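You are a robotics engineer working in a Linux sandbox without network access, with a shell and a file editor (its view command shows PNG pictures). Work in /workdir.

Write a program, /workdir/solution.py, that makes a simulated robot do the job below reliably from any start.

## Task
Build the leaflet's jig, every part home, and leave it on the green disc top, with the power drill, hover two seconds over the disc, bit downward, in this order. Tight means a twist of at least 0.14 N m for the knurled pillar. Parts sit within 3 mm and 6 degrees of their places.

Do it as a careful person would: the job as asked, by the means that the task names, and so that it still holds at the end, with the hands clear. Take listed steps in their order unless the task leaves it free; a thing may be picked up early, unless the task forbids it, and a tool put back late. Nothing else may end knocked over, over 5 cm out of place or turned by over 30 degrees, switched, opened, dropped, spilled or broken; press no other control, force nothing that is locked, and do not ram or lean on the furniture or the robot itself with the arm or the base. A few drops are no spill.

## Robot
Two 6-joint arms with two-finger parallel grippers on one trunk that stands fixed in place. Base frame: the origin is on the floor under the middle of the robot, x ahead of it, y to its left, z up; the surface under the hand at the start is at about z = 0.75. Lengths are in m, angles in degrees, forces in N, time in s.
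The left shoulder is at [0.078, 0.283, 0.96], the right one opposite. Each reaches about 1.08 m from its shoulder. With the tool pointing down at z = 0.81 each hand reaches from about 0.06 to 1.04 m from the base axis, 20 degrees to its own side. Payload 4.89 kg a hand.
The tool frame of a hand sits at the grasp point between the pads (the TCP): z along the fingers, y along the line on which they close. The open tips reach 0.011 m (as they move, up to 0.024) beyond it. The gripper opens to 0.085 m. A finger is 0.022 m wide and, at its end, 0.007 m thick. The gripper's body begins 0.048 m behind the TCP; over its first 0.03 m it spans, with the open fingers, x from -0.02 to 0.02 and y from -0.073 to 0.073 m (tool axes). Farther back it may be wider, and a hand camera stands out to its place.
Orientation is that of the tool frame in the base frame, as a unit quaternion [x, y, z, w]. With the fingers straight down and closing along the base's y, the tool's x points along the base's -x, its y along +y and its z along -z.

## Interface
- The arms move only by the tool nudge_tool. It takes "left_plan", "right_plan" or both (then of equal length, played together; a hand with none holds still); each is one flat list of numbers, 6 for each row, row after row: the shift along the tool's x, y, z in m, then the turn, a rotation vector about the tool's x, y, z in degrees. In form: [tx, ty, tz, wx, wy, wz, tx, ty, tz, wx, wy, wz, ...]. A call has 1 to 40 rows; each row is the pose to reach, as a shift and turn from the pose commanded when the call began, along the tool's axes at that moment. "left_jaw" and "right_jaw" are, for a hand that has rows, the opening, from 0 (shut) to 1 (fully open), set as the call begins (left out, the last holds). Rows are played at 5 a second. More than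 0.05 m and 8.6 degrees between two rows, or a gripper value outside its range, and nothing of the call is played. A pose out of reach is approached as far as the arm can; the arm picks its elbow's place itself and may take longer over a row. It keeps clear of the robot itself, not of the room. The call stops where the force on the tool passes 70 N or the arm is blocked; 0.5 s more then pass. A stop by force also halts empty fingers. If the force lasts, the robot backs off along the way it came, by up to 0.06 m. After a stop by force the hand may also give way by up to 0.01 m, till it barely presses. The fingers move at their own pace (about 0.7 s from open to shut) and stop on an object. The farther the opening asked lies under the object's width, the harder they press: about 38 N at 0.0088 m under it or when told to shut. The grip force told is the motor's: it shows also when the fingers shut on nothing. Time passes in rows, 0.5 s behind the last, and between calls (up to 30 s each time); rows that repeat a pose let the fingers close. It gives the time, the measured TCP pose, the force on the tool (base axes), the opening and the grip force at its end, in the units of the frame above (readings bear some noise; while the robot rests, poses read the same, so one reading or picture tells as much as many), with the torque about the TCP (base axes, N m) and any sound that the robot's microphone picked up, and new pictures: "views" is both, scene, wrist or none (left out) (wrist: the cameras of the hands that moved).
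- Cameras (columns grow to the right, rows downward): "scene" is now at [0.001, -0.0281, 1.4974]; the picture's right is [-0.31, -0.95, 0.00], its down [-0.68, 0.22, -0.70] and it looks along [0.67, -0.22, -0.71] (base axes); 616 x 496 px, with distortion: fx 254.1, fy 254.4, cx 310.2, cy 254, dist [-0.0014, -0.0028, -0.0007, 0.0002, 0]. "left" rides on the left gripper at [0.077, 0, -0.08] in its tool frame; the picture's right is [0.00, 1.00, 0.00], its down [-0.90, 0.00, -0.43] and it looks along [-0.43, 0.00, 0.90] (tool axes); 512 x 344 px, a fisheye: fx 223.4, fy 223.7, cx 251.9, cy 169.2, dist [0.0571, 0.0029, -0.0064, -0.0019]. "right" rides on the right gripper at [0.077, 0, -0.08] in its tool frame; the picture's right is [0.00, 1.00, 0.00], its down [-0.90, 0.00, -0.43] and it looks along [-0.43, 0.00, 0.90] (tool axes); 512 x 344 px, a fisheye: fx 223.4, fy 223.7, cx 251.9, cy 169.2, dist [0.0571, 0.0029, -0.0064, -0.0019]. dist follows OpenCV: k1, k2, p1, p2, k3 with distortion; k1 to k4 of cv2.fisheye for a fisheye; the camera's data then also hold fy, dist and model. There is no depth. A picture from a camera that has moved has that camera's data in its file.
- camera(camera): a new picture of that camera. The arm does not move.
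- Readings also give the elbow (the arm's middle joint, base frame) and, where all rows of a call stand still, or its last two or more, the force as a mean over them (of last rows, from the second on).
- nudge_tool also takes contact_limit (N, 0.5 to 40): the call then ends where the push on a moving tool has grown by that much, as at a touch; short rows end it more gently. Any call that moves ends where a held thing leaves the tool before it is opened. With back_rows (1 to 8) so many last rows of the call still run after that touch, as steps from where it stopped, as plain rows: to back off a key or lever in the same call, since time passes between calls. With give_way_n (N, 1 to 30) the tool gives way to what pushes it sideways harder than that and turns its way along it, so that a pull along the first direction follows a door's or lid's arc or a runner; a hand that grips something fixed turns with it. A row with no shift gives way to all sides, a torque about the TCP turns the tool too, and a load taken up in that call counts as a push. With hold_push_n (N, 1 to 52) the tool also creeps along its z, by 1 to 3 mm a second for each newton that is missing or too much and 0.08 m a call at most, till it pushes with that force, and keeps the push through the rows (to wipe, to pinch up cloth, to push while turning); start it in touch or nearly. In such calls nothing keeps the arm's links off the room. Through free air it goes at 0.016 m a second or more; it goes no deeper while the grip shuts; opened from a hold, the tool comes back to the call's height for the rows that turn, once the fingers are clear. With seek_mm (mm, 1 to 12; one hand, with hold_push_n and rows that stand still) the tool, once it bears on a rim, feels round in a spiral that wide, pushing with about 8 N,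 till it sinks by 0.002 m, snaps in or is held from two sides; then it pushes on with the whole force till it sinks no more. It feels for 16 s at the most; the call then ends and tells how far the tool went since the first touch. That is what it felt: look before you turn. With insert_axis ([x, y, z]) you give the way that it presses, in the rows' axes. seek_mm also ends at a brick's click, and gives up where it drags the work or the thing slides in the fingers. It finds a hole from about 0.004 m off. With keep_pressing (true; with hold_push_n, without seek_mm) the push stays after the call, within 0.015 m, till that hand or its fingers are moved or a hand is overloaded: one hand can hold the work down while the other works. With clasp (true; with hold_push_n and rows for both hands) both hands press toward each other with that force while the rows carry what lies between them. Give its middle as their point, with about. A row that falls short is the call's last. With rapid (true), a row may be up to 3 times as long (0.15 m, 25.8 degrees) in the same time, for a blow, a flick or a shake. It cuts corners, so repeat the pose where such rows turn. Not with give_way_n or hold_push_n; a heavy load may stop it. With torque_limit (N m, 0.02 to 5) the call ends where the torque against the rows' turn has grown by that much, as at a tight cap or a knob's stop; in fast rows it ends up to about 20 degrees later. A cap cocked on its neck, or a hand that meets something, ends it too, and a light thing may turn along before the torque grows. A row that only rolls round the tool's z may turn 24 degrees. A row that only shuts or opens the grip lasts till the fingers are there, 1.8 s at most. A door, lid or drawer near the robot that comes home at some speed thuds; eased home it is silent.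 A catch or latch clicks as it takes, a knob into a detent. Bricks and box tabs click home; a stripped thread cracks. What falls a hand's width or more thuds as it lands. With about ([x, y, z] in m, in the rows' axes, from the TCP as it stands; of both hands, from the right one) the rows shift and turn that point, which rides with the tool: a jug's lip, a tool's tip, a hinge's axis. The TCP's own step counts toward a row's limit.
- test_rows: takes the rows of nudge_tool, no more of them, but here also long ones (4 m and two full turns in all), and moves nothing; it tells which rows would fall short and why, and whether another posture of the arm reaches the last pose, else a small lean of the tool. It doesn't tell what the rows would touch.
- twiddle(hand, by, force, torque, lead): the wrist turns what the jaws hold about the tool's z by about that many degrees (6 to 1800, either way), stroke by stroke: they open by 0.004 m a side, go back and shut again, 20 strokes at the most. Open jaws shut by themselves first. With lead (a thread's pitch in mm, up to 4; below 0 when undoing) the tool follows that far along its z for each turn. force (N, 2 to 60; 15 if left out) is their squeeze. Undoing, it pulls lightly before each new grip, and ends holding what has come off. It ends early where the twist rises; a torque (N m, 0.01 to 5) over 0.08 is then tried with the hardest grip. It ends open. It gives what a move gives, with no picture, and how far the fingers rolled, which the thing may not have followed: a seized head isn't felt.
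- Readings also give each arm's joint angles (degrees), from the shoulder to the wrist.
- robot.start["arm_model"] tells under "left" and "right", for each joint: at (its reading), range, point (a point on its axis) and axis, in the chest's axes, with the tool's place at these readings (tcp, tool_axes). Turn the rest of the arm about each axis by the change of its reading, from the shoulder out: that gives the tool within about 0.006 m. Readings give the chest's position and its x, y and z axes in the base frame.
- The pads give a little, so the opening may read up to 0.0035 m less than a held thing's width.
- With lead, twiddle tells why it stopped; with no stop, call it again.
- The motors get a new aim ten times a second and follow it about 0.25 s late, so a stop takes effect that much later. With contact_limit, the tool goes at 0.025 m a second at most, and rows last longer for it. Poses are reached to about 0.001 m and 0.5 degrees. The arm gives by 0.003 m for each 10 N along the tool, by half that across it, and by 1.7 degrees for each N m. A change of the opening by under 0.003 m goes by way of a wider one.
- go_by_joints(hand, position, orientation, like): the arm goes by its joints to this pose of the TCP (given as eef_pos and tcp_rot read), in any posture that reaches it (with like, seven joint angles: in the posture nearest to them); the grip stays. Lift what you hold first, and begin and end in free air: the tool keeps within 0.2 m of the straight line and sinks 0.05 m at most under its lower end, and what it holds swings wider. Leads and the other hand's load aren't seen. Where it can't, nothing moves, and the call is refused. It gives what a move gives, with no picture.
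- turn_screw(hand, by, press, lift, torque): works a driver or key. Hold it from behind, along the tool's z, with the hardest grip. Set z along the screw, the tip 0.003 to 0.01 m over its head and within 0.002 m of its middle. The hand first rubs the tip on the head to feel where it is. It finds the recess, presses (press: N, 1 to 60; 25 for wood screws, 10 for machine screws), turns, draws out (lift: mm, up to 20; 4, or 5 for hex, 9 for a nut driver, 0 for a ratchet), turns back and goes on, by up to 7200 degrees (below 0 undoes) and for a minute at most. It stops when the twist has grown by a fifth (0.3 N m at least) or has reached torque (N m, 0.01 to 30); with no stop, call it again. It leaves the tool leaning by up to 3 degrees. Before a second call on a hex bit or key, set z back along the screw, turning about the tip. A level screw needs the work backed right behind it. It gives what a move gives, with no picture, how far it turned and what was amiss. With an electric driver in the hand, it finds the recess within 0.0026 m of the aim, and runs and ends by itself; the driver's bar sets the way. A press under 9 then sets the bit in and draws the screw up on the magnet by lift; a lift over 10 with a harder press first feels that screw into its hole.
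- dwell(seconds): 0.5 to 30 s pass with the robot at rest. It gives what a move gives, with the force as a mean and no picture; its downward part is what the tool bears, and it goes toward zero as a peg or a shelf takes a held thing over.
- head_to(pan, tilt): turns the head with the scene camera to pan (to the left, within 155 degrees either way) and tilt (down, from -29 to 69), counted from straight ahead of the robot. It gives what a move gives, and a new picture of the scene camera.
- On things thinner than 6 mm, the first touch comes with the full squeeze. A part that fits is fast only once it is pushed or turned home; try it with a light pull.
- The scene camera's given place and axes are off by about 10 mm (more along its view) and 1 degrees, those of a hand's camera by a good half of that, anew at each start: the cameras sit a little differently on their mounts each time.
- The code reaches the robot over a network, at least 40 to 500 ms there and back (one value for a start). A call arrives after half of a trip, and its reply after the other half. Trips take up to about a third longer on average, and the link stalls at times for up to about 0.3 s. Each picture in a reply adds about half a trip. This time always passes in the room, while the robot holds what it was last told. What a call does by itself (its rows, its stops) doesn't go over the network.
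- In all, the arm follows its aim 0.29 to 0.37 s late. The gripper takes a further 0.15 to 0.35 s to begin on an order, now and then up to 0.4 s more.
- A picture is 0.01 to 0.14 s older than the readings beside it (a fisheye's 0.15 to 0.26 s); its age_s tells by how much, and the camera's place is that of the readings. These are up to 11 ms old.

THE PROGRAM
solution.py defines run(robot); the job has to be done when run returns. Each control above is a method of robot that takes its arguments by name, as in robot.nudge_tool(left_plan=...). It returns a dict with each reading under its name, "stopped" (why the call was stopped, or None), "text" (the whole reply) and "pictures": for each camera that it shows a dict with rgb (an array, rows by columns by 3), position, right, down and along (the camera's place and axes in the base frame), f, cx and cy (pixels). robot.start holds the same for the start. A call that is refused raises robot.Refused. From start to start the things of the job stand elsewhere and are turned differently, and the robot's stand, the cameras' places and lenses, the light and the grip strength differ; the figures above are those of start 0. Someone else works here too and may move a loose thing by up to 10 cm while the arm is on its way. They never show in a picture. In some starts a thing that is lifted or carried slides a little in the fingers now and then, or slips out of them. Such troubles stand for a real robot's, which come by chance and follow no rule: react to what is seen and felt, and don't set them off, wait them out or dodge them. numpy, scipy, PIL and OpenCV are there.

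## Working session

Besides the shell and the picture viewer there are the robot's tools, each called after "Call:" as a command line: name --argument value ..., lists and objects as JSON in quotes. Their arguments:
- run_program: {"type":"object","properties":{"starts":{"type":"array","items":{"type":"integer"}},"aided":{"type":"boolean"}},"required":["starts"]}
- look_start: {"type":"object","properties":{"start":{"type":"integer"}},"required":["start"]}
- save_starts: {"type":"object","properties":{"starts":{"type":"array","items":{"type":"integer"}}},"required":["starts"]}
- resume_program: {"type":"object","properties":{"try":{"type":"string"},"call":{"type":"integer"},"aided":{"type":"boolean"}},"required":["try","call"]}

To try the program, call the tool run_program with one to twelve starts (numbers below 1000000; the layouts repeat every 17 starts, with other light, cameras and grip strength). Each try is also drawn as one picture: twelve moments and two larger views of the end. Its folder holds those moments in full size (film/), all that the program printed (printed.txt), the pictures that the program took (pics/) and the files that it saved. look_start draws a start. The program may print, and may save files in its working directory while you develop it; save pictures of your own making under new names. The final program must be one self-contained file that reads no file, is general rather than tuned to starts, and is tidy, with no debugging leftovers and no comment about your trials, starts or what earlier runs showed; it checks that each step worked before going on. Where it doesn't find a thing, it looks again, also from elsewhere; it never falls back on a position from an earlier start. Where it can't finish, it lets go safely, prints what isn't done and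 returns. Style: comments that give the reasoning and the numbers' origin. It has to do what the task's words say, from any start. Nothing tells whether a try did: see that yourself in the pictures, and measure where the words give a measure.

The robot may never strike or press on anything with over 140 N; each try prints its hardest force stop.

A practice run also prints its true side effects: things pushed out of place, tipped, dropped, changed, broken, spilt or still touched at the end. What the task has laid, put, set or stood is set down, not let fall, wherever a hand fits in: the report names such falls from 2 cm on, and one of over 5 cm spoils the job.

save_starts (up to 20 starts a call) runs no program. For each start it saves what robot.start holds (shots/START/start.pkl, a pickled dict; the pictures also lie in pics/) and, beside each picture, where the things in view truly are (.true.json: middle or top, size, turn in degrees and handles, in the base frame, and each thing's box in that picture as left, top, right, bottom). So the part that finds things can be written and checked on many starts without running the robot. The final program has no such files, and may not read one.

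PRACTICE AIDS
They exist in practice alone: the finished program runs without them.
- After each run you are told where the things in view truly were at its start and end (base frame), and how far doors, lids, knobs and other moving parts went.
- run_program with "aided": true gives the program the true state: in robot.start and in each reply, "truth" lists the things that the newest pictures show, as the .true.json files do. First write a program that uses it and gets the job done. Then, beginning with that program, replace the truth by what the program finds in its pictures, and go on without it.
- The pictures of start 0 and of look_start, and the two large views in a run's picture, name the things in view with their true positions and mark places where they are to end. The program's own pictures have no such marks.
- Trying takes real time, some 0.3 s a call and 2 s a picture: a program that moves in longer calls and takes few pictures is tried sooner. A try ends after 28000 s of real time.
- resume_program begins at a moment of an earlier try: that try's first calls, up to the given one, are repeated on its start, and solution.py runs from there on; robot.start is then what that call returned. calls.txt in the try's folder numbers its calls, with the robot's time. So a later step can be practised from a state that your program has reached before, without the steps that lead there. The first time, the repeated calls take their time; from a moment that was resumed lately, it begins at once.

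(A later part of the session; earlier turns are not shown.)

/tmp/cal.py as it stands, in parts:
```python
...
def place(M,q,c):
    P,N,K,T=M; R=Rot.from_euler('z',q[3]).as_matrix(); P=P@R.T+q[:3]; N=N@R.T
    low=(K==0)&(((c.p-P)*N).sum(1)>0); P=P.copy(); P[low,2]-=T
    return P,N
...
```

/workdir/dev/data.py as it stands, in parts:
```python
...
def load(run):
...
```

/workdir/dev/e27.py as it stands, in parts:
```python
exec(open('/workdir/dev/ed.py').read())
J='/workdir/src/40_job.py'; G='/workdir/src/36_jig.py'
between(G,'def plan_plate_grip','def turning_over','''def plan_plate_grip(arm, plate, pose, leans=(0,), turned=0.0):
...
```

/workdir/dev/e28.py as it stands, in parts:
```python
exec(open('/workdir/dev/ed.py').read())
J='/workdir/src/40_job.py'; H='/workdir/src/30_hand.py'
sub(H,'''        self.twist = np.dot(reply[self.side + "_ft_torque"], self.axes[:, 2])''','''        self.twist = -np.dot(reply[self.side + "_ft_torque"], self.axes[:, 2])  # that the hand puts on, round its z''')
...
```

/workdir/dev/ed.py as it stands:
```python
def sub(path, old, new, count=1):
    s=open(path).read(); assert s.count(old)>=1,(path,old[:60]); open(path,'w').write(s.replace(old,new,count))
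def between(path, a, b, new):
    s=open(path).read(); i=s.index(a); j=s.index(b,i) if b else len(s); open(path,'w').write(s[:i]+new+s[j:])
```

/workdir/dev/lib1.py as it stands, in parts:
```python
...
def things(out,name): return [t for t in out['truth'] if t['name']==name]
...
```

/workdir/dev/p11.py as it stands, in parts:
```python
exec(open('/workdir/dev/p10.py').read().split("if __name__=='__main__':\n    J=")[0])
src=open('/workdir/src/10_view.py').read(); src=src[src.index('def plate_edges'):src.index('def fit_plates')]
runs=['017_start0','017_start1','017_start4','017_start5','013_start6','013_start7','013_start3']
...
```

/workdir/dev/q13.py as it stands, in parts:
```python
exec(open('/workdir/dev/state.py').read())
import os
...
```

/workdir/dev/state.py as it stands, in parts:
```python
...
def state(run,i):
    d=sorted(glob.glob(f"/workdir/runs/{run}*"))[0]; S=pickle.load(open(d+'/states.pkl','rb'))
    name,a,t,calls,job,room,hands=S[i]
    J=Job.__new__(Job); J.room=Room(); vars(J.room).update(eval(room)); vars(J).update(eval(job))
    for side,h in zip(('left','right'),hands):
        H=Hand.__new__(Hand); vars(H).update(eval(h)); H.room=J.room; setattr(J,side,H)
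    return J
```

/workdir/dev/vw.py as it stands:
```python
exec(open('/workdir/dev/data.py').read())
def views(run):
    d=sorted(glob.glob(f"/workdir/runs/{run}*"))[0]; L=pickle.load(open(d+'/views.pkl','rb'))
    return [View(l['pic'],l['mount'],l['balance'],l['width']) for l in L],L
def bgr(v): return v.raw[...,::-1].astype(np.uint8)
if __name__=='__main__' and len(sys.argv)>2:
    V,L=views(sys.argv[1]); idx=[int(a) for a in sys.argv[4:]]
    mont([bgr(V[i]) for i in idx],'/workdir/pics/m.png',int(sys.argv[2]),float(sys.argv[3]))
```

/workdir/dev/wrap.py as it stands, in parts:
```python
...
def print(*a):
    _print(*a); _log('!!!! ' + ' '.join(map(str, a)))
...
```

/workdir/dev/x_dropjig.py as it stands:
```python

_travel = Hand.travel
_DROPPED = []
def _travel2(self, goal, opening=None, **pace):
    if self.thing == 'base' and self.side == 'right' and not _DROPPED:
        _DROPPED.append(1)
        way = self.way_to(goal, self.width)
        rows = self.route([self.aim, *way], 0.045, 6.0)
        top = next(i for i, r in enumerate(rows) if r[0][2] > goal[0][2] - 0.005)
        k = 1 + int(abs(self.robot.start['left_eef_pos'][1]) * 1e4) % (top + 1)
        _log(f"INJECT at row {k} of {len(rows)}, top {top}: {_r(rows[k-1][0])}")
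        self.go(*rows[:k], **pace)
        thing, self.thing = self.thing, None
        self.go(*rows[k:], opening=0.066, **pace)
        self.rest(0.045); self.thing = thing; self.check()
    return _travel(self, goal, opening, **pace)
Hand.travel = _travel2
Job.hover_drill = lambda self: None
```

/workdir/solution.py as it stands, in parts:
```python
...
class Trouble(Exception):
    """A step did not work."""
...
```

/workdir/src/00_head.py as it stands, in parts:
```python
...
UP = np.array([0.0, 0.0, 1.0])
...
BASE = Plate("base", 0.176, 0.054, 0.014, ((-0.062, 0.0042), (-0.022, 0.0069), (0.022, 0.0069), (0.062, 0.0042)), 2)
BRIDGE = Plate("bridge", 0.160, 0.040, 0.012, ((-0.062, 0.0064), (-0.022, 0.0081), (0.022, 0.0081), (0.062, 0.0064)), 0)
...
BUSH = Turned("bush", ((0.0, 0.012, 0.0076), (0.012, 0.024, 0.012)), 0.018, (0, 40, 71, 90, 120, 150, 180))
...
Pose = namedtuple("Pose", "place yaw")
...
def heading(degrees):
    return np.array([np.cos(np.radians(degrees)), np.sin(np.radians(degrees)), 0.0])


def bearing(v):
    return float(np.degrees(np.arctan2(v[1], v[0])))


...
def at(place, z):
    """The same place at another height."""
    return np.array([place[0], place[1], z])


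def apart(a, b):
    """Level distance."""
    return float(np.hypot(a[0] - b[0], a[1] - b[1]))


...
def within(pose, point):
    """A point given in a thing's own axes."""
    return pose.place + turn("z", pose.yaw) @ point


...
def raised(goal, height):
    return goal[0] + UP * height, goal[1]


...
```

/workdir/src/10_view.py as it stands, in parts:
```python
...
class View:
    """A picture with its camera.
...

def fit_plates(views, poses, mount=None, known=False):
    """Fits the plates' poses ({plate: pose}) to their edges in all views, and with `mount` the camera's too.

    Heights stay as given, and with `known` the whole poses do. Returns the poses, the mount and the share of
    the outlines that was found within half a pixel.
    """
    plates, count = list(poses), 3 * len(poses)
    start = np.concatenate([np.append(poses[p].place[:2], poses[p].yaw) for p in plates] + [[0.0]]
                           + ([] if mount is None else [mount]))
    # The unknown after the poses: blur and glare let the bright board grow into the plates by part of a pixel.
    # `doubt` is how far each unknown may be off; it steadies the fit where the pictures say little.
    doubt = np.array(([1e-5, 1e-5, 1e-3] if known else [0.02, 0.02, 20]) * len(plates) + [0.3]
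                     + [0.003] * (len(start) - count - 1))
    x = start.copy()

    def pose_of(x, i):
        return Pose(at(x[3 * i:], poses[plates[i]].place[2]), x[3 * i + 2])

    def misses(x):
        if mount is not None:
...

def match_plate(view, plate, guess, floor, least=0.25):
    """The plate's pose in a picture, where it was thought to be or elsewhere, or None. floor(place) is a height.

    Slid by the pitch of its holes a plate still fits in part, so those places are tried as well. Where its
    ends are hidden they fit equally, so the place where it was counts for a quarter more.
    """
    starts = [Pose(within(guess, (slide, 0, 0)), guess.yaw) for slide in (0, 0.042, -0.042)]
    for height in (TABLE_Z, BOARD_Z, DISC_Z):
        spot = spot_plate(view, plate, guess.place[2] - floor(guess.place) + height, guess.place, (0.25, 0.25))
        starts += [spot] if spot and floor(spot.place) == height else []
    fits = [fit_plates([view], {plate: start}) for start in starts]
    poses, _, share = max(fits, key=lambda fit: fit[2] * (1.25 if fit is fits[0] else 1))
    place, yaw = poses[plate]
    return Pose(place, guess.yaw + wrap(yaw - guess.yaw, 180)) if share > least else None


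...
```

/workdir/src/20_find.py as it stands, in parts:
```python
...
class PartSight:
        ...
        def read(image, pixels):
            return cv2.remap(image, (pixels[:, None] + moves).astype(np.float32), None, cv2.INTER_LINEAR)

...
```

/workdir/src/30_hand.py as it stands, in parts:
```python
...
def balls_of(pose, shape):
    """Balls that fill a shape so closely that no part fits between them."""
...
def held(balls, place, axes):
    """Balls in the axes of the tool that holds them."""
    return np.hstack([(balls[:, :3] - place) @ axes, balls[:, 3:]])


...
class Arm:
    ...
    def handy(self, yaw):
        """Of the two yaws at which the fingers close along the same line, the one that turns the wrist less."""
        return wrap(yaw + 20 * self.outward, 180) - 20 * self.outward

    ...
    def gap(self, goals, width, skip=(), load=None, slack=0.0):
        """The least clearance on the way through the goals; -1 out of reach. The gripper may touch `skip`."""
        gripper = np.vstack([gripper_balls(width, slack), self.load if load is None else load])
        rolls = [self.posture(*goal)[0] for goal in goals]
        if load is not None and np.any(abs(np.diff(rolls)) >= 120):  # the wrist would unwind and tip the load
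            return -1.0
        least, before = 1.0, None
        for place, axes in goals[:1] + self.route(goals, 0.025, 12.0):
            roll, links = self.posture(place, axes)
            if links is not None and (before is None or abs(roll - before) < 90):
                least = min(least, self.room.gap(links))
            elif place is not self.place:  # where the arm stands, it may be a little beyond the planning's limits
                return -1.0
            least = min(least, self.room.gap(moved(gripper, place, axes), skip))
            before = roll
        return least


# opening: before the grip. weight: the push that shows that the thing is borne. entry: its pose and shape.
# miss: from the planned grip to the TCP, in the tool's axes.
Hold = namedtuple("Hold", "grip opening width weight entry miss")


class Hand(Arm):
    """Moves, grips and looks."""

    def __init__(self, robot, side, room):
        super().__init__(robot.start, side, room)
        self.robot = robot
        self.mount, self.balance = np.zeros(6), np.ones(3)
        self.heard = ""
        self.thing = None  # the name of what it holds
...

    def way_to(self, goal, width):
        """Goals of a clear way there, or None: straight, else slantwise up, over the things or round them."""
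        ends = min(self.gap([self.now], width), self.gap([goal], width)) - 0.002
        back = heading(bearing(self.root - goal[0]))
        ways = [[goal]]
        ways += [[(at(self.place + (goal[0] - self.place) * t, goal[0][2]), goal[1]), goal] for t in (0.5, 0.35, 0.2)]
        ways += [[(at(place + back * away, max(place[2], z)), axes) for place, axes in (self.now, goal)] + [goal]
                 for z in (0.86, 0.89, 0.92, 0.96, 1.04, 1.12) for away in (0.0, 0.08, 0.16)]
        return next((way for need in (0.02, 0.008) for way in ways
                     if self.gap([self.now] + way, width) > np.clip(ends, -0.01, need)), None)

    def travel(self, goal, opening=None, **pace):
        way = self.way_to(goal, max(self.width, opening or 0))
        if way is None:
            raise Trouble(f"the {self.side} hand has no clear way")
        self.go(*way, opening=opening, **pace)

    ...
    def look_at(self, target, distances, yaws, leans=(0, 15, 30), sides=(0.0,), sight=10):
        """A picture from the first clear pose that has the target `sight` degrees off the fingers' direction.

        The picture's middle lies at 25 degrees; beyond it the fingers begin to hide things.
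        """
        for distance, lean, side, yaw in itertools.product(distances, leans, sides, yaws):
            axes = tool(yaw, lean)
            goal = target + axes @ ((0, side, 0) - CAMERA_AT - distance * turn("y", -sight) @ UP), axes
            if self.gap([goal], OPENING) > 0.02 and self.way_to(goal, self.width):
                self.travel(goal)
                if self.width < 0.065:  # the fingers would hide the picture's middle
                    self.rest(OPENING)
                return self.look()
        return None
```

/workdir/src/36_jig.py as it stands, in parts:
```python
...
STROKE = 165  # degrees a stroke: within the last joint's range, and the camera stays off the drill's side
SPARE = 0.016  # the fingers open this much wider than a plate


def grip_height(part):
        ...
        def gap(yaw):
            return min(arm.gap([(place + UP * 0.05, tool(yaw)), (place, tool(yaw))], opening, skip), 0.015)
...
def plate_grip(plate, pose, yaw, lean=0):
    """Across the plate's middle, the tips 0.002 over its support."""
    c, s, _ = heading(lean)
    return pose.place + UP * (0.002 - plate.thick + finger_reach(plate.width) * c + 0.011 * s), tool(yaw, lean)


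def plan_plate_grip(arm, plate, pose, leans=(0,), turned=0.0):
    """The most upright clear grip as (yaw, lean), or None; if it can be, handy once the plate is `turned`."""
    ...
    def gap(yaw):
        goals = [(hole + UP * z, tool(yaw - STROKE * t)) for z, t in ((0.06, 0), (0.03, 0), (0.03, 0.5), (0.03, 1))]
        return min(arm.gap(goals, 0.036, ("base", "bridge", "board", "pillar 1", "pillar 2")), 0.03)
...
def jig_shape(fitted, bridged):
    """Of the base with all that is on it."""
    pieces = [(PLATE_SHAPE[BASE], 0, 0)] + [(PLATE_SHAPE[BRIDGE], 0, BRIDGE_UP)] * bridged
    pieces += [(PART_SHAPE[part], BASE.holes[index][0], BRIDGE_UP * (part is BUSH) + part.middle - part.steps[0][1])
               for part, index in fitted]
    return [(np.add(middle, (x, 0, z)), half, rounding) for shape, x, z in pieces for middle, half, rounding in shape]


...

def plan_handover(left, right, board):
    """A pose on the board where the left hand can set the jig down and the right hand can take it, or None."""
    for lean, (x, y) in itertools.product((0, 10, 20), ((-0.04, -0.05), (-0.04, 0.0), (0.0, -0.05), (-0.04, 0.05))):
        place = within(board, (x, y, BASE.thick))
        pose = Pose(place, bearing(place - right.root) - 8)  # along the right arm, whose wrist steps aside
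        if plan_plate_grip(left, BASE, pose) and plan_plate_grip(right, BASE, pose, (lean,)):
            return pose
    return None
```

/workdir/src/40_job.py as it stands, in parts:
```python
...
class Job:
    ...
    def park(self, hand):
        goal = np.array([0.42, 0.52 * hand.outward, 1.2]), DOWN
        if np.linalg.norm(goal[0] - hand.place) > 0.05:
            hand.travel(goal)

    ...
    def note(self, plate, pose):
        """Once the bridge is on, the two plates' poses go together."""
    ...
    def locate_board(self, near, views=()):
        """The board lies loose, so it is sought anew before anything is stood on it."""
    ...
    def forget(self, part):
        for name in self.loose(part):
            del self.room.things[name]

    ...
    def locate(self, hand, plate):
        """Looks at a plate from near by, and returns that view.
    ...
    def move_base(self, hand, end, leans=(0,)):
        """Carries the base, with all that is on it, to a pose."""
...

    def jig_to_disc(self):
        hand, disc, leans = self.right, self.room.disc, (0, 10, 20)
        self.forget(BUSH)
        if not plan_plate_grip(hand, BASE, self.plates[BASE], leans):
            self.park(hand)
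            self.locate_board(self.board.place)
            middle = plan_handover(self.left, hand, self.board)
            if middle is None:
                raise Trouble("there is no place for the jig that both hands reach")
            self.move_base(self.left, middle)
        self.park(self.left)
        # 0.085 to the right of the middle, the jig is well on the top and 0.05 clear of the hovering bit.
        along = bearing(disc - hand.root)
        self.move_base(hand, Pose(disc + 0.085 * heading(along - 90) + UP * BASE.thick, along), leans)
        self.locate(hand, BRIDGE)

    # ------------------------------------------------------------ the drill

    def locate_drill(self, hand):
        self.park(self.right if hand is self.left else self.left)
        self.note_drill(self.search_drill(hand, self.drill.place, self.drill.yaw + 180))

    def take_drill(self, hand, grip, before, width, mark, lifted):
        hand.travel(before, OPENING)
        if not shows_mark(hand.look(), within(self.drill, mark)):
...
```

```bash
cd /workdir; sed -n '1,/==== fit_pillar/p' runs/031_start73/log.txt | grep -v -E "TRUE (knurled|drill b|power|jig board)" | grep -E "fit_plates|!!!!|TRUE jig|r (look_at|travel)|view" | cut -c1-230 | sed -n '1,200p' | grep -E "fit_plates|!!!!|TRUE jig" | head -40; cat dev/state.py
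```

```text
        TRUE jig base [0.865, 0.21, 0.777] yaw -90.0 tilt 0
        TRUE jig bridge [0.782, 0.21, 0.776] yaw -90.0 tilt 0
      fit_plates [('base', '[0.865, 0.2102, 0.784] 90.0'), ('bridge', '[0.7821, 0.2102, 0.782] 90.0')] [-0.0003, -0.0042, 0.0104, -0.0016, 0.0006, 0.0024] share 0.56 
      fit_plates [('base', '[0.8658, 0.2116, 0.784] -90.0'), ('bridge', '[0.7827, 0.2117, 0.782] -90.0')] [0.001, -0.0055, 0.0107, -0.0063, 0.0013, 0.0029] share 0.63 
      fit_plates [('base', '[0.8658, 0.2116, 0.784] -90.0'), ('bridge', '[0.7829, 0.2118, 0.782] -90.0')] [0.0022, 0.0017, 0.0023, -0.0043, -0.0009, 0.0] share 0.23 
!!!! survey: the right camera's pictures of the plates don't agree
      fit_plates [('base', '[0.8662, 0.2104, 0.784] 89.9'), ('bridge', '[0.783, 0.2104, 0.782] 89.9')] [-0.0006, -0.0059, 0.0111, -0.0086, 0.0023, 0.0043] share 0.60 
      fit_plates [('base', '[0.8657, 0.2116, 0.784] -90.1'), ('bridge', '[0.7826, 0.2117, 0.782] -90.1')] [0.0008, -0.0054, 0.0107, -0.0064, 0.0018, 0.0041] share 0.66 
      fit_plates [('base', '[0.8657, 0.2116, 0.784] -90.1'), ('bridge', '[0.7825, 0.2118, 0.782] -90.1')] [0.0021, 0.0013, 0.0019, -0.0024, -0.0013, -0.0015] share 0.25 
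!!!! survey: the right camera's pictures of the plates don't agree
      fit_plates [('base', '[0.8652, 0.2104, 0.784] 90.0'), ('bridge', '[0.7822, 0.2102, 0.782] 90.0')] [-0.0009, -0.0065, 0.0106, -0.008, 0.0028, 0.0032] share 0.58 
      fit_plates [('base', '[0.8658, 0.2117, 0.784] -90.0'), ('bridge', '[0.7828, 0.2117, 0.782] -90.0')] [0.0009, -0.0057, 0.0106, -0.0072, 0.0022, 0.0031] share 0.65 
      fit_plates [('base', '[0.8658, 0.2117, 0.784] -90.0'), ('bridge', '[0.7827, 0.2119, 0.782] -90.0')] [0.0022, 0.0013, 0.0022, -0.003, -0.0006, -0.0016] share 0.25 
!!!! survey: the right camera's pictures of the plates don't agree
      fit_plates [('base', '[0.8652, 0.2105, 0.784] 90.1'), ('bridge', '[0.7823, 0.2103, 0.782] 90.1')] [-0.0003, -0.006, 0.0107, -0.0069, 0.0017, 0.002] share 0.59 
      fit_plates [('base', '[0.8656, 0.2119, 0.784] -89.9'), ('bridge', '[0.7827, 0.2118, 0.782] -90.0')] [0.0007, -0.0055, 0.0107, -0.0065, 0.0026, 0.002] share 0.65 
      fit_plates [('base', '[0.8656, 0.2119, 0.784] -89.9'), ('bridge', '[0.7827, 0.2117, 0.782] -90.0')] [0.0018, 0.0007, 0.0023, -0.003, -0.0, -0.0018] share 0.21 
!!!! survey: the right camera's pictures of the plates don't agree
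      fit_plates [('base', '[0.8654, 0.2107, 0.784] 90.0'), ('bridge', '[0.7823, 0.2106, 0.782] 90.0')] [-0.0003, -0.0063, 0.0105, -0.0078, 0.0016, 0.0029] share 0.58 
      fit_plates [('base', '[0.8656, 0.212, 0.784] -90.0'), ('bridge', '[0.7826, 0.212, 0.782] -90.0')] [0.0011, -0.0058, 0.0105, -0.0072, 0.0014, 0.003] share 0.66 
      fit_plates [('base', '[0.8656, 0.212, 0.784] -90.0'), ('bridge', '[0.7828, 0.2119, 0.782] -90.1')] [0.0021, 0.0011, 0.002, -0.0033, -0.001, -0.0008] share 0.24 
!!!! survey: the right camera's pictures of the plates don't agree
      fit_plates [('base', '[0.8653, 0.2104, 0.784] 90.0'), ('bridge', '[0.7822, 0.2102, 0.782] 90.0')] [-0.0011, -0.0069, 0.0107, -0.0092, 0.0029, 0.0038] share 0.59 
      fit_plates [('base', '[0.8656, 0.2118, 0.784] -90.1'), ('bridge', '[0.7825, 0.2118, 0.782] -90.0')] [0.0008, -0.0059, 0.0106, -0.0076, 0.002, 0.0035] share 0.65 
      fit_plates [('base', '[0.8656, 0.2118, 0.784] -90.1'), ('bridge', '[0.7824, 0.2121, 0.782] -90.1')] [0.0022, 0.001, 0.0022, -0.0034, -0.0001, -0.0019] share 0.25 
exec(open('/workdir/dev/vw.py').read().split("if __name__")[0])
exec(compile(open('/workdir/src/40_job.py').read(),'40_job','exec'))
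def state(run,i):
    d=sorted(glob.glob(f"/workdir/runs/{run}*"))[0]; S=pickle.load(open(d+'/states.pkl','rb'))
    name,a,t,calls,job,room,hands=S[i]
    J=Job.__new__(Job); J.room=Room(); vars(J.room).update(eval(room)); vars(J).update(eval(job))
    for side,h in zip(('left','right'),hands):
        H=Hand.__new__(Hand); vars(H).update(eval(h)); H.room=J.room; setattr(J,side,H)
    return J
```

```bash
cd /workdir; for f in runs/02[1-9]*/log.txt runs/03*/log.txt; do s=${f#*start}; s=${s%%/*}; echo "$((s%17)) $s $(grep -E 'fit_plates' $f | head -3 | awk '{print $NF}' | tr '\n' ' ')"; done | sort -n | awk '{a[$1]=a[$1]" | "$2": "$3" "$4" "$5} END{for(k=0;k<17;k++) print k, a[k]}'; grep -n -E "view|^[0-9.]+ r" runs/031_start73/log.txt | sed -n 12,22p | cut -c1-150; python3 dev/vw.py 031_start73 2 1.3 9 10
```

```text
0  | 34: 0.64 0.75 0.35 | 51: 0.54 0.62 0.36 | 68: 0.72 0.77 0.38
1  | 35: 0.70 0.73 0.32 | 52: 0.54 0.61 0.43 | 69: 0.71 0.76 0.46
2  | 53: 0.73 0.79 0.58 | 70: 0.74 0.78 0.63
3  | 37: 0.62 0.70 0.45 | 37: 0.62 0.70 0.45 | 54: 0.71 0.75 0.52 | 71: 0.68 0.72 0.45
4  | 38: 0.74 0.77 0.49 | 55: 0.70 0.71 0.32 | 55: 0.70 0.73 0.43 | 72: 0.69 0.74 0.50
5  | 5: 0.70 0.74 0.45 | 56: 0.64 0.68 0.62 | 73: 0.56 0.63 0.23
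6  | 40: 0.75 0.80 0.50 | 40: 0.76 0.79 0.55 | 40: 0.76 0.80 0.52 | 57: 0.70 0.74 0.41
7  | 41: 0.62 0.68 0.33 | 58: 0.75 0.79 0.42 | 58: 0.75 0.80 0.50
8  | 42: 0.62 0.67 0.46
9  | 43: 0.67 0.73 0.33 | 60: 0.68 0.72 0.37
10  | 44: 0.77 0.80 0.54 | 44: 0.80 0.81 0.53 | 61: 0.57 0.64 0.48
11  | 45: 0.65 0.72 0.46 | 45: 0.66 0.72 0.46 | 62: 0.59 0.65 0.31
12  | 12: 0.58 0.64 0.44 | 46: 0.68 0.75 0.41 | 63: 0.72 0.77 0.36
13  | 13: 0.60 0.60 0.59 | 47: 0.68 0.73 0.55 | 64: 0.58 0.65 0.57
14  | 14: 0.67 0.72 0.48 | 31: 0.69 0.73 0.44 | 48: 0.68 0.73 0.49 | 48: 0.68 0.73 0.52 | 48: 0.69 0.74 0.53 | 65: 0.69 0.71 0.65
15  | 15: 0.79 0.81 0.41 | 49: 0.73 0.78 0.47 | 66: 0.59 0.68 0.59
16  | 16: 0.70 0.74 0.34 | 50: 0.60 0.68 0.37 | 50: 0.63 0.70 0.27 | 67: 0.70 0.74 0.42
25:      view 5 survey/look_at
27:      view 6 survey/look_at
34:      view 7 survey/look_at
36:      view 8 survey/look_at
39:      view 9 survey/locate/look_at
42:51.1 r survey/look_at/travel/go n=21  p=[0.8274, 0.211, 0.8994] yaw=3.2 lean=40.0 F=[0.3, -0.8, -0.5] T=[0.0, -0.02, 0.01] w=0.0854 g=0.0 
43:      view 10 survey/look_at
44:56.8 r survey/look_at/travel/go n=17  p=[0.8562, 0.1699, 0.9365] yaw=73.0 lean=29.8 F=[0.2, -0.3, 0.6] T=[0.0, -0.01, 0.01] w=0.0854 g=0.0 
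45:      view 11 survey/look_at
46:62.6 r survey/park/travel/go n=20  p=[0.3894, -0.4288, 1.1727] yaw=7.2 lean=3.5 F=[0.0, -0.3, 0.8] T=[0.05, 0.0, 0.03] w=0.0854 g=0.2 
47:64.6 r survey/park/travel/go n=5  p=[0.4181, -0.5219, 1.2001] yaw=0.0 lean=0.4 F=[-0.3, 0.6, -0.6] T=[0.0, -0.01, 0.02] w=0.0854 g=0.0 
```

View /workdir/pics/m.png

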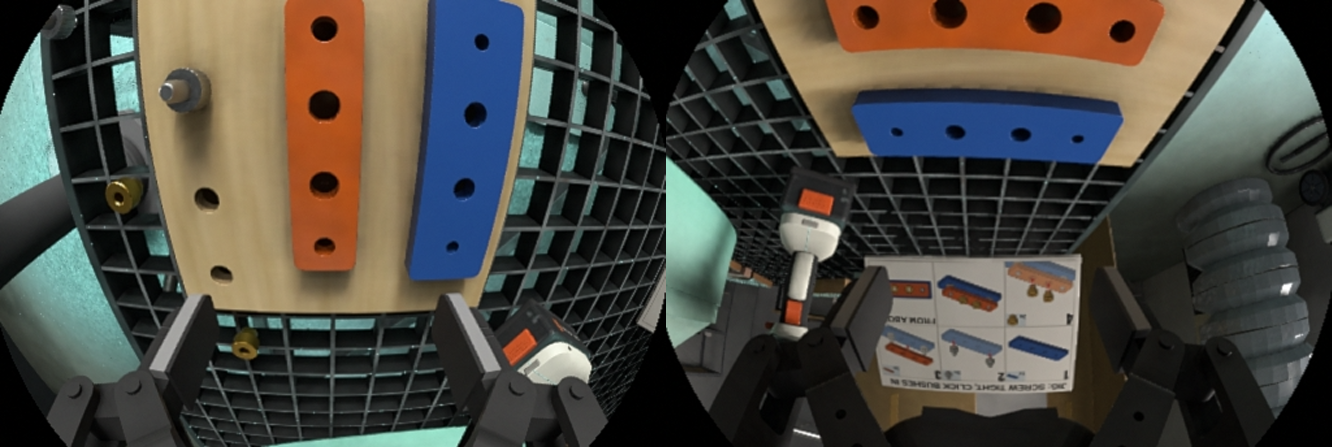

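```bash
cd /workdir; cat dev/vw.py | head -30; cat > dev/q20.py <<'EOF'
exec(open('/workdir/dev/state.py').read())
import re
src=open('/workdir/src/10_view.py').read()
fp=src[src.index('def fit_plates'):src.index('def match_plate')]
variants={'now':'[1e-5, 1e-5, 1e-3]','1e-4':'[1e-4, 1e-4, 0.03]','3e-4':'[3e-4, 3e-4, 0.1]','free':'[0.02, 0.02, 20]'}
F={}
for k,v in variants.items():
    g=dict(globals()); exec(fp.replace('[1e-5, 1e-5, 1e-3]',v),g); F[k]=g['fit_plates']
tot={k:[] for k in F}
for d in sorted(glob.glob('/workdir/runs/02[67]*')+glob.glob('/workdir/runs/03[01]*')):
    V=pickle.load(open(d+'/views.pkl','rb')); J=state(d.split('/')[-1],1)
    cal=[v for v in V if v['side']=='right' and v['who']=='survey/look_at'][-2:]
    later=[v for v in V if v['side']=='right' and 'jig_to_disc' in v['who'] and any(t['name']=='jig bridge' and t['tilt']==0 and round(t['centre'][2],2) in (0.8,1.03) for t in v['truth'] or [])]
    later=[v for v in later if np.linalg.norm(v['place']-next(t for t in v['truth'] if t['name']=='jig bridge')['centre'])<0.2]
    out=[]
    for k,f in F.items():
        poses,m,share=f([View(v['pic'],width=v['width']) for v in cal],J.plates,np.zeros(6),True)
        errs=[]
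        for v in later[:3]:
            t=next(t for t in v['truth'] if t['name']=='jig bridge'); g=Pose(np.add(t['centre'],(0,0,0.0065)),t['yaw'])
            p,_,s=fit_plates([View(v['pic'],m,v['balance'],v['width'])],{BRIDGE:g}); errs.append((apart(p[BRIDGE].place,g.place)*1000,s))
        tot[k]+=[(share,*e) for e in errs]
        out.append(f"{k} {share:.2f} "+' '.join(f"{e:.1f}/{s:.2f}" for e,s in errs))
    if d[-2:] in ('73','50','62','55'): print(d[-11:],' | '.join(out))
for k,v in tot.items(): v=np.array(v); print(k,'share min/med',v[:,0].min().round(2),np.median(v[:,0]).round(2),'err med/max',np.median(v[:,1]).round(1),v[:,1].max().round(1),'later share min/med',v[:,2].min().round(2),np.median(v[:,2]).round(2))
EOF
OMP_NUM_THREADS=1 python3 dev/q20.py
```

```text
exec(open('/workdir/dev/data.py').read())
def views(run):
    d=sorted(glob.glob(f"/workdir/runs/{run}*"))[0]; L=pickle.load(open(d+'/views.pkl','rb'))
    return [View(l['pic'],l['mount'],l['balance'],l['width']) for l in L],L
def bgr(v): return v.raw[...,::-1].astype(np.uint8)
if __name__=='__main__' and len(sys.argv)>2:
    V,L=views(sys.argv[1]); idx=[int(a) for a in sys.argv[4:]]
    mont([bgr(V[i]) for i in idx],'/workdir/pics/m.png',int(sys.argv[2]),float(sys.argv[3]))
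026_start55 now 0.32 1.8/0.49 2.9/0.19 1.6/0.50 | 1e-4 0.34 1.8/0.51 2.9/0.19 1.7/0.50 | 3e-4 0.31 1.0/0.33 0.8/0.16 2.2/0.43 | free 0.72 3.0/0.52 1.7/0.20 1.9/0.58
027_start50 now 0.27 1.7/0.57 2.2/0.42 3.5/0.56 | 1e-4 0.28 1.8/0.57 2.2/0.41 3.6/0.57 | 3e-4 0.28 0.9/0.58 1.0/0.42 2.2/0.57 | free 0.74 2.2/0.59 1.6/0.44 2.6/0.57
030_start62 now 0.31 1.5/0.48 0.6/0.36 | 1e-4 0.31 1.6/0.48 0.8/0.38 | 3e-4 0.40 1.5/0.47 0.6/0.43 | free 0.75 1.6/0.62 1.5/0.53
031_start73 now 0.25 0.9/0.47 2.2/0.36 | 1e-4 0.25 0.8/0.47 2.2/0.34 | 3e-4 0.23 1.2/0.48 1.8/0.43 | free 0.61 2.2/0.58 2.3/0.44
now share min/med 0.25 0.43 err med/max 2.1 4.4 later share min/med 0.16 0.51
1e-4 share min/med 0.25 0.43 err med/max 2.1 4.5 later share min/med 0.19 0.51
3e-4 share min/med 0.23 0.52 err med/max 1.3 3.1 later share min/med 0.16 0.51
free share min/med 0.55 0.75 err med/max 1.9 9.2 later share min/med 0.01 0.54
```

```bash
cd /workdir; python3 - <<'EOF'
import sys; sys.path.insert(0,'/workdir/dev')
from ed import sub
sub('dev/q20.py',"variants={'now':'[1e-5, 1e-5, 1e-3]','1e-4':'[1e-4, 1e-4, 0.03]','3e-4':'[3e-4, 3e-4, 0.1]','free':'[0.02, 0.02, 20]'}","variants={'3e-4':'[3e-4, 3e-4, 0.1]','5e-4':'[5e-4, 5e-4, 0.1]','1e-3':'[1e-3, 1e-3, 0.2]','2e-3':'[2e-3, 2e-3, 0.5]'}")
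EOF
OMP_NUM_THREADS=1 python3 dev/q20.py
```

```text
026_start55 3e-4 0.31 1.0/0.33 0.8/0.16 2.2/0.43 | 5e-4 0.60 2.6/0.49 1.4/0.17 1.9/0.51 | 1e-3 0.70 2.6/0.51 1.7/0.20 1.9/0.57 | 2e-3 0.71 2.9/0.51 1.7/0.20 1.9/0.57
027_start50 3e-4 0.28 0.9/0.58 1.0/0.42 2.2/0.57 | 5e-4 0.63 1.9/0.57 1.1/0.44 2.4/0.58 | 1e-3 0.73 2.1/0.58 1.5/0.45 2.6/0.59 | 2e-3 0.74 2.2/0.59 1.5/0.44 2.6/0.58
030_start62 3e-4 0.40 1.5/0.47 0.6/0.43 | 5e-4 0.64 1.2/0.62 0.9/0.54 | 1e-3 0.72 1.5/0.62 1.3/0.53 | 2e-3 0.74 1.6/0.62 1.4/0.53
031_start73 3e-4 0.23 1.2/0.48 1.8/0.43 | 5e-4 0.47 1.7/0.58 2.1/0.44 | 1e-3 0.61 2.1/0.58 2.2/0.44 | 2e-3 0.61 2.2/0.58 2.2/0.44
3e-4 share min/med 0.23 0.52 err med/max 1.3 3.1 later share min/med 0.16 0.51
5e-4 share min/med 0.47 0.69 err med/max 1.5 3.2 later share min/med 0.17 0.54
1e-3 share min/med 0.61 0.75 err med/max 1.7 3.9 later share min/med 0.17 0.55
2e-3 share min/med 0.61 0.75 err med/max 1.8 4.0 later share min/med 0.16 0.56
```

```bash
cd /workdir; tail -12 runs/031_start71/log.txt | cut -c1-170; cat > dev/q21.py <<'EOF'
exec(open('/workdir/dev/state.py').read())
d='031_start71'
S=pickle.load(open('/workdir/runs/'+d+'/states.pkl','rb')); print([s[0] for s in S])
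J=state(d,len(S)-1); print(J.drill,J.room.disc,J.board)
J.forget(BUSH)
H=J.right; J.note(BASE,Pose(np.array([0.65,0.21,0.784]),39.0))
g=plate_grip(BASE,J.plates[BASE],39,0)
e=J.room.things.pop('base'); H.load=held(balls_of(*e),*g); H.place,H.axes=raised(g,0.025); H.aim=H.now
along=bearing(J.room.disc-H.root); end=Pose(J.room.disc+0.085*heading(along-90)+UP*BASE.thick,along)
goal=raised(plate_grip(BASE,end,H.handy(end.yaw),0),0.02)
print('ends',H.gap([H.now],0.054),H.gap([goal],0.054), 'way',H.way_to(goal,0.054))
back = heading(bearing(H.root - goal[0]))
for z in (1.04,1.12):
  for away in (0,0.08,0.16):
    way=[(at(place + back * away, max(place[2], z)), axes) for place, axes in (H.now, goal)] + [goal]
    print(z,away,[round(H.gap([a,b],0.054),3) for a,b in zip([H.now]+way,way)])
EOF
OMP_NUM_THREADS=1 python3 dev/q21.py
```

```text
        TRUE knurled pillar [0.601, 0.173, 0.794] yaw 88.0 tilt 0
        TRUE drill bush [0.633, 0.198, 0.81] yaw 39.0 tilt 0
        TRUE knurled pillar [0.698, 0.251, 0.794] yaw 147.0 tilt 0
        TRUE drill bush [0.667, 0.225, 0.81] yaw 91.0 tilt 0
      match_plate [0.6478, 0.2079, 0.811] 38.7 [0.55, 0.33, 0.32, 0.56]
677.1 r jig_to_disc/move_base/take_plate/travel/go n=5 0.07 p=[0.6476, 0.2087, 0.8424] yaw=38.6 lean=0.1 F=[-0.2, 0.0, 0.5] T=[-0.01, 0.02, 0.03] w=0.0704 g=0.0 
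      view 61 jig_to_disc/move_base/take_plate/confirm
      match_plate [0.6476, 0.2081, 0.811] 38.6 [0.54, 0.3, 0.3, 0.54]
678.6 r jig_to_disc/move_base/take_plate/go n=3  p=[0.6488, 0.2095, 0.8221] yaw=38.6 lean=0.1 F=[0.5, 0.0, -0.4] T=[-0.01, -0.03, 0.01] w=0.07 g=0.2 
681.7 r move_base/take_plate/grasp/feel/go n=12 {'contact_limit': 6} p=[0.6482, 0.207, 0.7926] yaw=38.6 lean=0.1 F=[-0.1, -0.8, 0.7] T=[0.02, -0.02, 0.01] w=0.07 g=0.1 
683.4 r jig_to_disc/move_base/take_plate/grasp/rest n=3 0.044 p=[0.6473, 0.2079, 0.7934] yaw=38.6 lean=0.2 F=[-1.9, 2.0, 1.3] T=[-0.27, 0.16, -0.08] w=0.0538 g=32.7 
684.7 r jig_to_disc/move_base/go n=3  p=[0.6476, 0.2075, 0.8179] yaw=38.6 lean=0.1 F=[0.1, 0.3, -7.5] T=[0.0, 0.03, 0.02] w=0.0538 g=32.6 
['survey', 'fit_pillar', 'fit_pillar', 'fit_bridge', 'fit_bush', 'fit_bush', 'jig_to_disc']
Pose(place=array([0.8491, 0.0386, 0.75  ]), yaw=150.6317231790198) [ 0.76  -0.406  0.997] Pose(place=array([0.6888, 0.26  , 0.77  ]), yaw=0.0)
ends 0.015969712725589676 0.019999999999999907 way None
1.04 0 [-1.0, -1.0, 0.02]
1.04 0.08 [-0.001, 0.022, 0.02]
1.04 0.16 [0.007, 0.022, 0.02]
1.12 0 [-1.0, -1.0, 0.02]
1.12 0.08 [-1.0, -1.0, 0.02]
1.12 0.16 [0.002, 0.102, 0.02]
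```

```bash
cd /workdir; cat > dev/q22.py <<'EOF'
exec(open('/workdir/dev/state.py').read())
seen=set()
def onward(J,pose):
    H=J.right; st=plan_plate_grip(H,BASE,pose,(0,10,20))
    if not st: return None
    g=plate_grip(BASE,pose,*st); shape=jig_shape(J.fitted,True)
    H.load=held(balls_of(pose,shape),*g); H.place,H.axes=raised(g,0.025); H.aim=H.now
    along=bearing(J.room.disc-H.root); end=Pose(J.room.disc+0.085*heading(along-90)+UP*BASE.thick,along)
    goal=raised(plate_grip(BASE,end,H.handy(end.yaw),st[1]),0.02)
    w=H.way_to(goal,0.054); out=(st[1], w and (len(w),round(H.gap([H.now]+w,0.054)*1000)))
    H.load=H.load[:0]; return out
for d in sorted(glob.glob('/workdir/runs/03[01]*')+glob.glob('/workdir/runs/02[67]*'),key=lambda d:int(d.split('start')[1])%17):
    s=int(d.split('start')[1]); S=pickle.load(open(d+'/states.pkl','rb'))
    i=[k for k,x in enumerate(S) if x[0]=='jig_to_disc']
    if not i or s%17 in seen: continue
    seen.add(s%17); J=state(d.split('/')[-1],i[0]); J.forget(BUSH); J.room.things.pop('base')
    out=[]
    for x,y in ((-0.04,-0.05),(-0.04,0.0),(0.0,-0.05),(-0.04,0.05),(-0.06,-0.05),(-0.06,0)):
        place=within(J.board,(x,y,BASE.thick)); pose=Pose(place,bearing(place-J.right.root)-8)
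        out.append((onward(J,pose) if plan_plate_grip(J.left,BASE,pose) else 'L'))
    print(s%17,s,'direct',onward(J,J.plates[BASE]),out)
EOF
OMP_NUM_THREADS=1 python3 dev/q22.py
```

```text
0 68 direct None [(0, (3, 13)), (0, (3, 20)), 'L', (0, (3, 20)), (0, (3, 20)), (0, (3, 20))]
1 69 direct None [(0, (3, 20)), (10, (2, 20)), (10, (3, 20)), (20, (2, 20)), (0, (2, 20)), (10, (2, 20))]
2 70 direct None [(0, (2, 20)), (0, (3, 20)), (0, (3, 19)), (10, (3, 20)), (0, (2, 20)), (0, (2, 20))]
3 71 direct None [(0, None), (0, (3, 20)), (0, (3, 13)), (10, (3, 20)), (0, (3, 16)), (0, (3, 20))]
4 72 direct (20, (3, 19)) [(0, (3, 20)), (0, (3, 20)), 'L', (0, (3, 20)), (0, (3, 20)), (0, (3, 20))]
5 73 direct None [(0, (2, 20)), (10, (3, 20)), (10, (3, 20)), (20, (3, 20)), (0, (2, 20)), (10, (3, 20))]
6 57 direct None [(0, (3, 20)), (0, (3, 20)), (0, (3, 20)), (0, (2, 20)), (0, (3, 20)), (0, (3, 20))]
7 58 direct (10, (2, 20)) [(0, (2, 20)), (0, (2, 20)), (0, (2, 20)), (0, (2, 20)), (0, (2, 20)), (0, (2, 20))]
9 60 direct None [(0, (2, 20)), (0, (2, 20)), (0, (2, 20)), (10, (2, 20)), (0, (2, 20)), (0, (2, 20))]
10 61 direct None [(0, (3, 20)), (0, (2, 20)), (0, (3, 20)), (10, (2, 20)), (0, (3, 20)), (0, (2, 20))]
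11 62 direct None [(0, (3, 20)), (0, (2, 20)), (0, (3, 20)), (10, (2, 20)), (0, (3, 20)), (0, (2, 20))]
12 63 direct (10, (2, 20)) [(0, (3, 20)), (0, (2, 20)), (0, (3, 20)), (0, (2, 20)), (0, (3, 20)), (0, (2, 20))]
13 64 direct None [(0, (2, 20)), (10, (2, 20)), (10, (2, 20)), (20, (2, 20)), (0, (2, 20)), (10, (2, 20))]
14 65 direct None [(0, (3, 19)), (10, (3, 20)), (10, (3, 16)), None, (0, (3, 10)), (10, (3, 20))]
15 66 direct None [(0, (2, 20)), (0, (2, 20)), (0, (2, 20)), (0, (2, 20)), (0, (2, 20)), (0, (2, 20))]
16 67 direct None [(0, (2, 20)), (0, (2, 20)), (0, (2, 20)), (0, (2, 20)), (0, (2, 20)), (0, (2, 20))]
```

```bash
cd /workdir; cat > /tmp/e4.py <<'EOF'
import sys; sys.path.insert(0,'/workdir/dev')
from ed import sub, between
p='/workdir/src/10_view.py'
sub(p,'''    Heights stay as given, and with `known` the whole poses do. Returns the poses, the mount and the share of
    the outlines that was found within half a pixel.''','''    Heights stay as given. Poses that are `known` from the other hand move only a little: the two arms' readings
    differ by about 0.002. Returns the poses, the mount and the share of the outlines found within half a pixel.''')
sub(p,'[1e-5, 1e-5, 1e-3] if known','[0.0007, 0.0007, 0.15] if known')
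p='/workdir/src/30_hand.py'
between(p,'    def way_to(self, goal, width):','    def travel(self','')
sub(p,'''            before = roll
        return least
''','''            before = roll
        return least

    def way(self, start, goal, *body):
        """Goals of a clear way, or None: straight, else slantwise up, over the things or round them.

        `body` is what `gap` takes after its goals.
        """
        ends = min(self.gap([start], *body), self.gap([goal], *body)) - 0.002
        back = heading(bearing(self.root - goal[0]))
        ways = [[goal]]
        ways += [[(at(start[0] + (goal[0] - start[0]) * t, goal[0][2]), goal[1]), goal] for t in (0.5, 0.35, 0.2)]
        ways += [[(at(place + back * away, max(place[2], z)), axes) for place, axes in (start, goal)] + [goal]
                 for z in (0.86, 0.89, 0.92, 0.96, 1.04, 1.12) for away in (0.0, 0.08, 0.16)]
        return next((way for need in (0.02, 0.008) for way in ways
                     if self.gap([start] + way, *body) > np.clip(ends, -0.01, need)), None)
''')
sub(p,'way = self.way_to(goal, max(self.width, opening or 0))','way = self.way(self.now, goal, max(self.width, opening or 0))')
sub(p,'self.way_to(goal, self.width):','self.way(self.now, goal, self.width):')
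p='/workdir/src/36_jig.py'
sub(p,'''SPARE = 0.016  # the fingers open this much wider than a plate
''','''SPARE = 0.016  # the fingers open this much wider than a plate
LEANS = (0, 10, 20)  # of the hand that takes the jig to the disc: leaning gains reach
''')
between(p,'def plan_handover(',None,'''def disc_site(arm):
    """0.085 to the right of the middle, the jig is well on the top and 0.05 clear of the hovering bit."""
    along = bearing(arm.room.disc - arm.root)
    return Pose(arm.room.disc + 0.085 * heading(along - 90) + UP * BASE.thick, along)


def ease_of_delivery(arm, pose):
    """The clearance with which the arm takes the jig from a pose onto the disc, less for leaning; -1 if it can't."""
    style = plan_plate_grip(arm, BASE, pose, LEANS)
    if style is None:
        return -1.0
    grip, site, lean = plate_grip(BASE, pose, *style), disc_site(arm), style[1]
    body = BASE.width, ("base",), held(balls_of(pose, arm.room.things["base"][1]), *grip)
    start = raised(grip, 0.025)
    way = arm.way(start, raised(plate_grip(BASE, site, arm.handy(site.yaw), lean), 0.02), *body)
    return min(arm.gap([start] + way, *body), 0.018) - 2e-4 * lean if way else -1.0


def plan_handover(left, right, board):
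    """The best pose on the board for the left hand to set the jig down and the right hand to take it, or None."""
    best, most = None, 0.0
    for x, y in ((-0.04, -0.05), (-0.04, 0.0), (0.0, -0.05), (-0.04, 0.05)):
        place = within(board, (x, y, BASE.thick))
        pose = Pose(place, bearing(place - right.root) - 8)  # along the right arm, whose wrist steps aside
        if plan_plate_grip(left, BASE, pose) and (ease := ease_of_delivery(right, pose)) > most:
            best, most = pose, ease
    return best
''')
p='/workdir/src/40_job.py'
between(p,'    def jig_to_disc(self):','    # ------------------------------------------------------------ the drill','''    def jig_to_disc(self):
        hand = self.right
        self.forget(BUSH)
        if ease_of_delivery(hand, self.plates[BASE]) < 0.008:
            self.park(hand)
            self.locate_board(self.board.place)
            middle = plan_handover(self.left, hand, self.board)
            if middle is None:
                raise Trouble("there is no place for the jig that both hands reach")
            self.move_base(self.left, middle)
        self.park(self.left)
        self.move_base(hand, disc_site(hand), LEANS)
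        self.locate(hand, BRIDGE)

''')
sub('/workdir/dev/x_dropjig.py','self.way_to(goal, self.width)','self.way(self.now, goal, self.width)')
EOF
python3 /tmp/e4.py; ./build.sh; awk 'length>120' solution.py; grep -n "way_to" solution.py; cat > dev/q23.py <<'EOF'
exec(open('/workdir/dev/state.py').read())
import time
seen=set()
for d in sorted(glob.glob('/workdir/runs/03[01]*')+glob.glob('/workdir/runs/02[267]*'),key=lambda d:int(d.split('start')[1])%17):
    s=int(d.split('start')[1]); S=pickle.load(open(d+'/states.pkl','rb'))
    i=[k for k,x in enumerate(S) if x[0]=='jig_to_disc']
    if not i or s%17 in seen: continue
    seen.add(s%17); J=state(d.split('/')[-1],i[0]); J.forget(BUSH); t=time.time()
    e=ease_of_delivery(J.right,J.plates[BASE]); p=plan_handover(J.left,J.right,J.board)
    print(s%17,s,round(e,3),p and np.round(p.place-J.board.place,2)[:2],p and round(ease_of_delivery(J.right,p),3),f"{time.time()-t:.1f}s")
EOF
OMP_NUM_THREADS=1 python3 dev/q23.py
```

```text
1922 solution.py
0 68 -1.0 [-0.04  0.  ] 0.018 4.6s
1 69 -1.0 [-0.04 -0.05] 0.018 3.3s
2 70 -1.0 [-0.04 -0.05] 0.018 4.1s
3 71 -1.0 [-0.04  0.  ] 0.018 7.4s
4 72 0.014 [-0.04 -0.05] 0.018 5.6s
5 73 -1.0 [-0.04 -0.05] 0.018 5.5s
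6 57 -1.0 [-0.04 -0.05] 0.018 6.6s
7 58 0.016 [-0.04 -0.05] 0.018 2.1s
8 42 -1.0 [-0.04 -0.05] 0.018 2.5s
9 60 -1.0 [-0.04 -0.05] 0.018 2.0s
10 61 -1.0 [-0.04 -0.05] 0.018 4.9s
11 62 -1.0 [-0.04 -0.05] 0.018 5.0s
12 63 0.016 [-0.04 -0.05] 0.018 4.0s
13 64 -1.0 [-0.04 -0.05] 0.018 1.4s
14 65 -1.0 [-0.04 -0.05] 0.018 5.8s
15 66 -1.0 [-0.04 -0.05] 0.018 1.3s
16 67 -1.0 [-0.04 -0.05] 0.018 1.6s
```

```bash
cd /workdir; cat runs/0[123]*/printed.txt | sed -E 's/ [12] / /; s/ [12]$//' | grep -v -E "^(Not done|  |Trace|Type)" | cut -c1-90 | sort | uniq -c | sort -rn | head -50; python3 - <<'EOF'
import glob,re
import numpy as np
for f in sorted(glob.glob('/workdir/runs/0[23]*/log.txt')):
    L=open(f).read().split('\n'); out=[]
    for name,stop in (('power drill','take_drill/grasp'),('jig board','zzz'),('jig base','take_plate/grasp'),('jig bridge','take_plate/grasp|draw_bridge')):
        P=[]
        for l in L:
            if re.search(stop,l): break
            if 'TRUE '+name+' [' in l: P.append(eval(re.search(r'\[.*?\]',l)[0]))
        if len(P)>1:
            d=np.linalg.norm(np.diff(P,axis=0),axis=1)
            if d.max()>0.012: out.append(f"{name} {d.max():.3f}")
    if out: print(f.split('/')[-2],out)
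EOF
```

```text
     65 jig to disc: the bridge is not in sight
     28 fit pillar: the pillar does not come tight
     17 jig to disc: the base slipped out of the fingers
     17 fit pillar: the pillar slipped out of the fingers
     17 fit pillar: no pillar is in sight
     16 fit bridge: there is no room to grip the bridge
     15 fit bush: the bush slipped out of the fingers
     14 return drill: the drill is not in sight
     14 hover drill: the drill is not in sight
     12 clear hands: the left hand has no clear way
     11 fit pillar: the pillar did not go in
      8 jig to disc: there is no room to grip the base
      8 jig to disc: the fingers met something on the way to the base
      8 fit bridge: the base is no longer where it was
      7 fit pillar: the pillar is not down on the base
      7 fit pillar: the base is no longer where it was
      7 fit bridge: the fingers met something on the way to the bridge
      6 hover drill: the drill is no longer where it was
      6 fit pillar: the pillar did not find its hole
      6 fit bush: the bridge is not in sight
      6 fetch drill: there is no place for the drill that the right hand reaches
      5 survey: the right camera's pictures of the plates don't agree
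      5 fit pillar: the pillar met something on its way
      5 fit bush: there is no room to take the fallen bush
      4 jig to disc: the right hand has no clear way
      4 jig to disc: the bridge is no longer where it was
      4 hover drill: the right hand has no room to take the drill
      4 fit pillar: the fingers missed the pillar
      4 fit bridge: the bridge slipped out of the fingers
      4 fit bridge: the bridge does not go down over the pins
      3 return drill: the drill is no longer where it was
      3 fit pillar: the wrist has no room to turn the pillar
      3 fit pillar: the left hand has no clear way
      3 fit bridge: the bridge is no longer where it was
      2 the fingers met something on the way to the pillar
      2 survey: the board is not in sight
      2 make room: the base slipped out of the fingers
      2 jig to disc: the base shifted in the fingers
      2 fit pillar: the base is not in sight
      2 fit bush: the fingers missed the bush
      2 fit bush: the bridge is no longer where it was
      2 fit bridge: the bridge lay face down
      2 fetch drill: the drill is out of reach
      2 <run_path>.Trouble: the left hand has no clear way
      1 the pillar slipped out of the fingers
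      1 the left hand has no clear way
      1 the bush slipped out of the fingers
      1 return drill: something lies under the drill
      1 fit pillar: there is no room to take the fallen pillar
      1 fit pillar: the pillar shifted in the fingers
021_start31 ['jig bridge 0.065']
022_start14 ['jig base 0.018']
023_start40 ['jig base 0.020', 'jig bridge 0.026']
023_start48 ['jig base 0.018', 'jig bridge 0.026']
028_start50 ['jig bridge 0.057']
```

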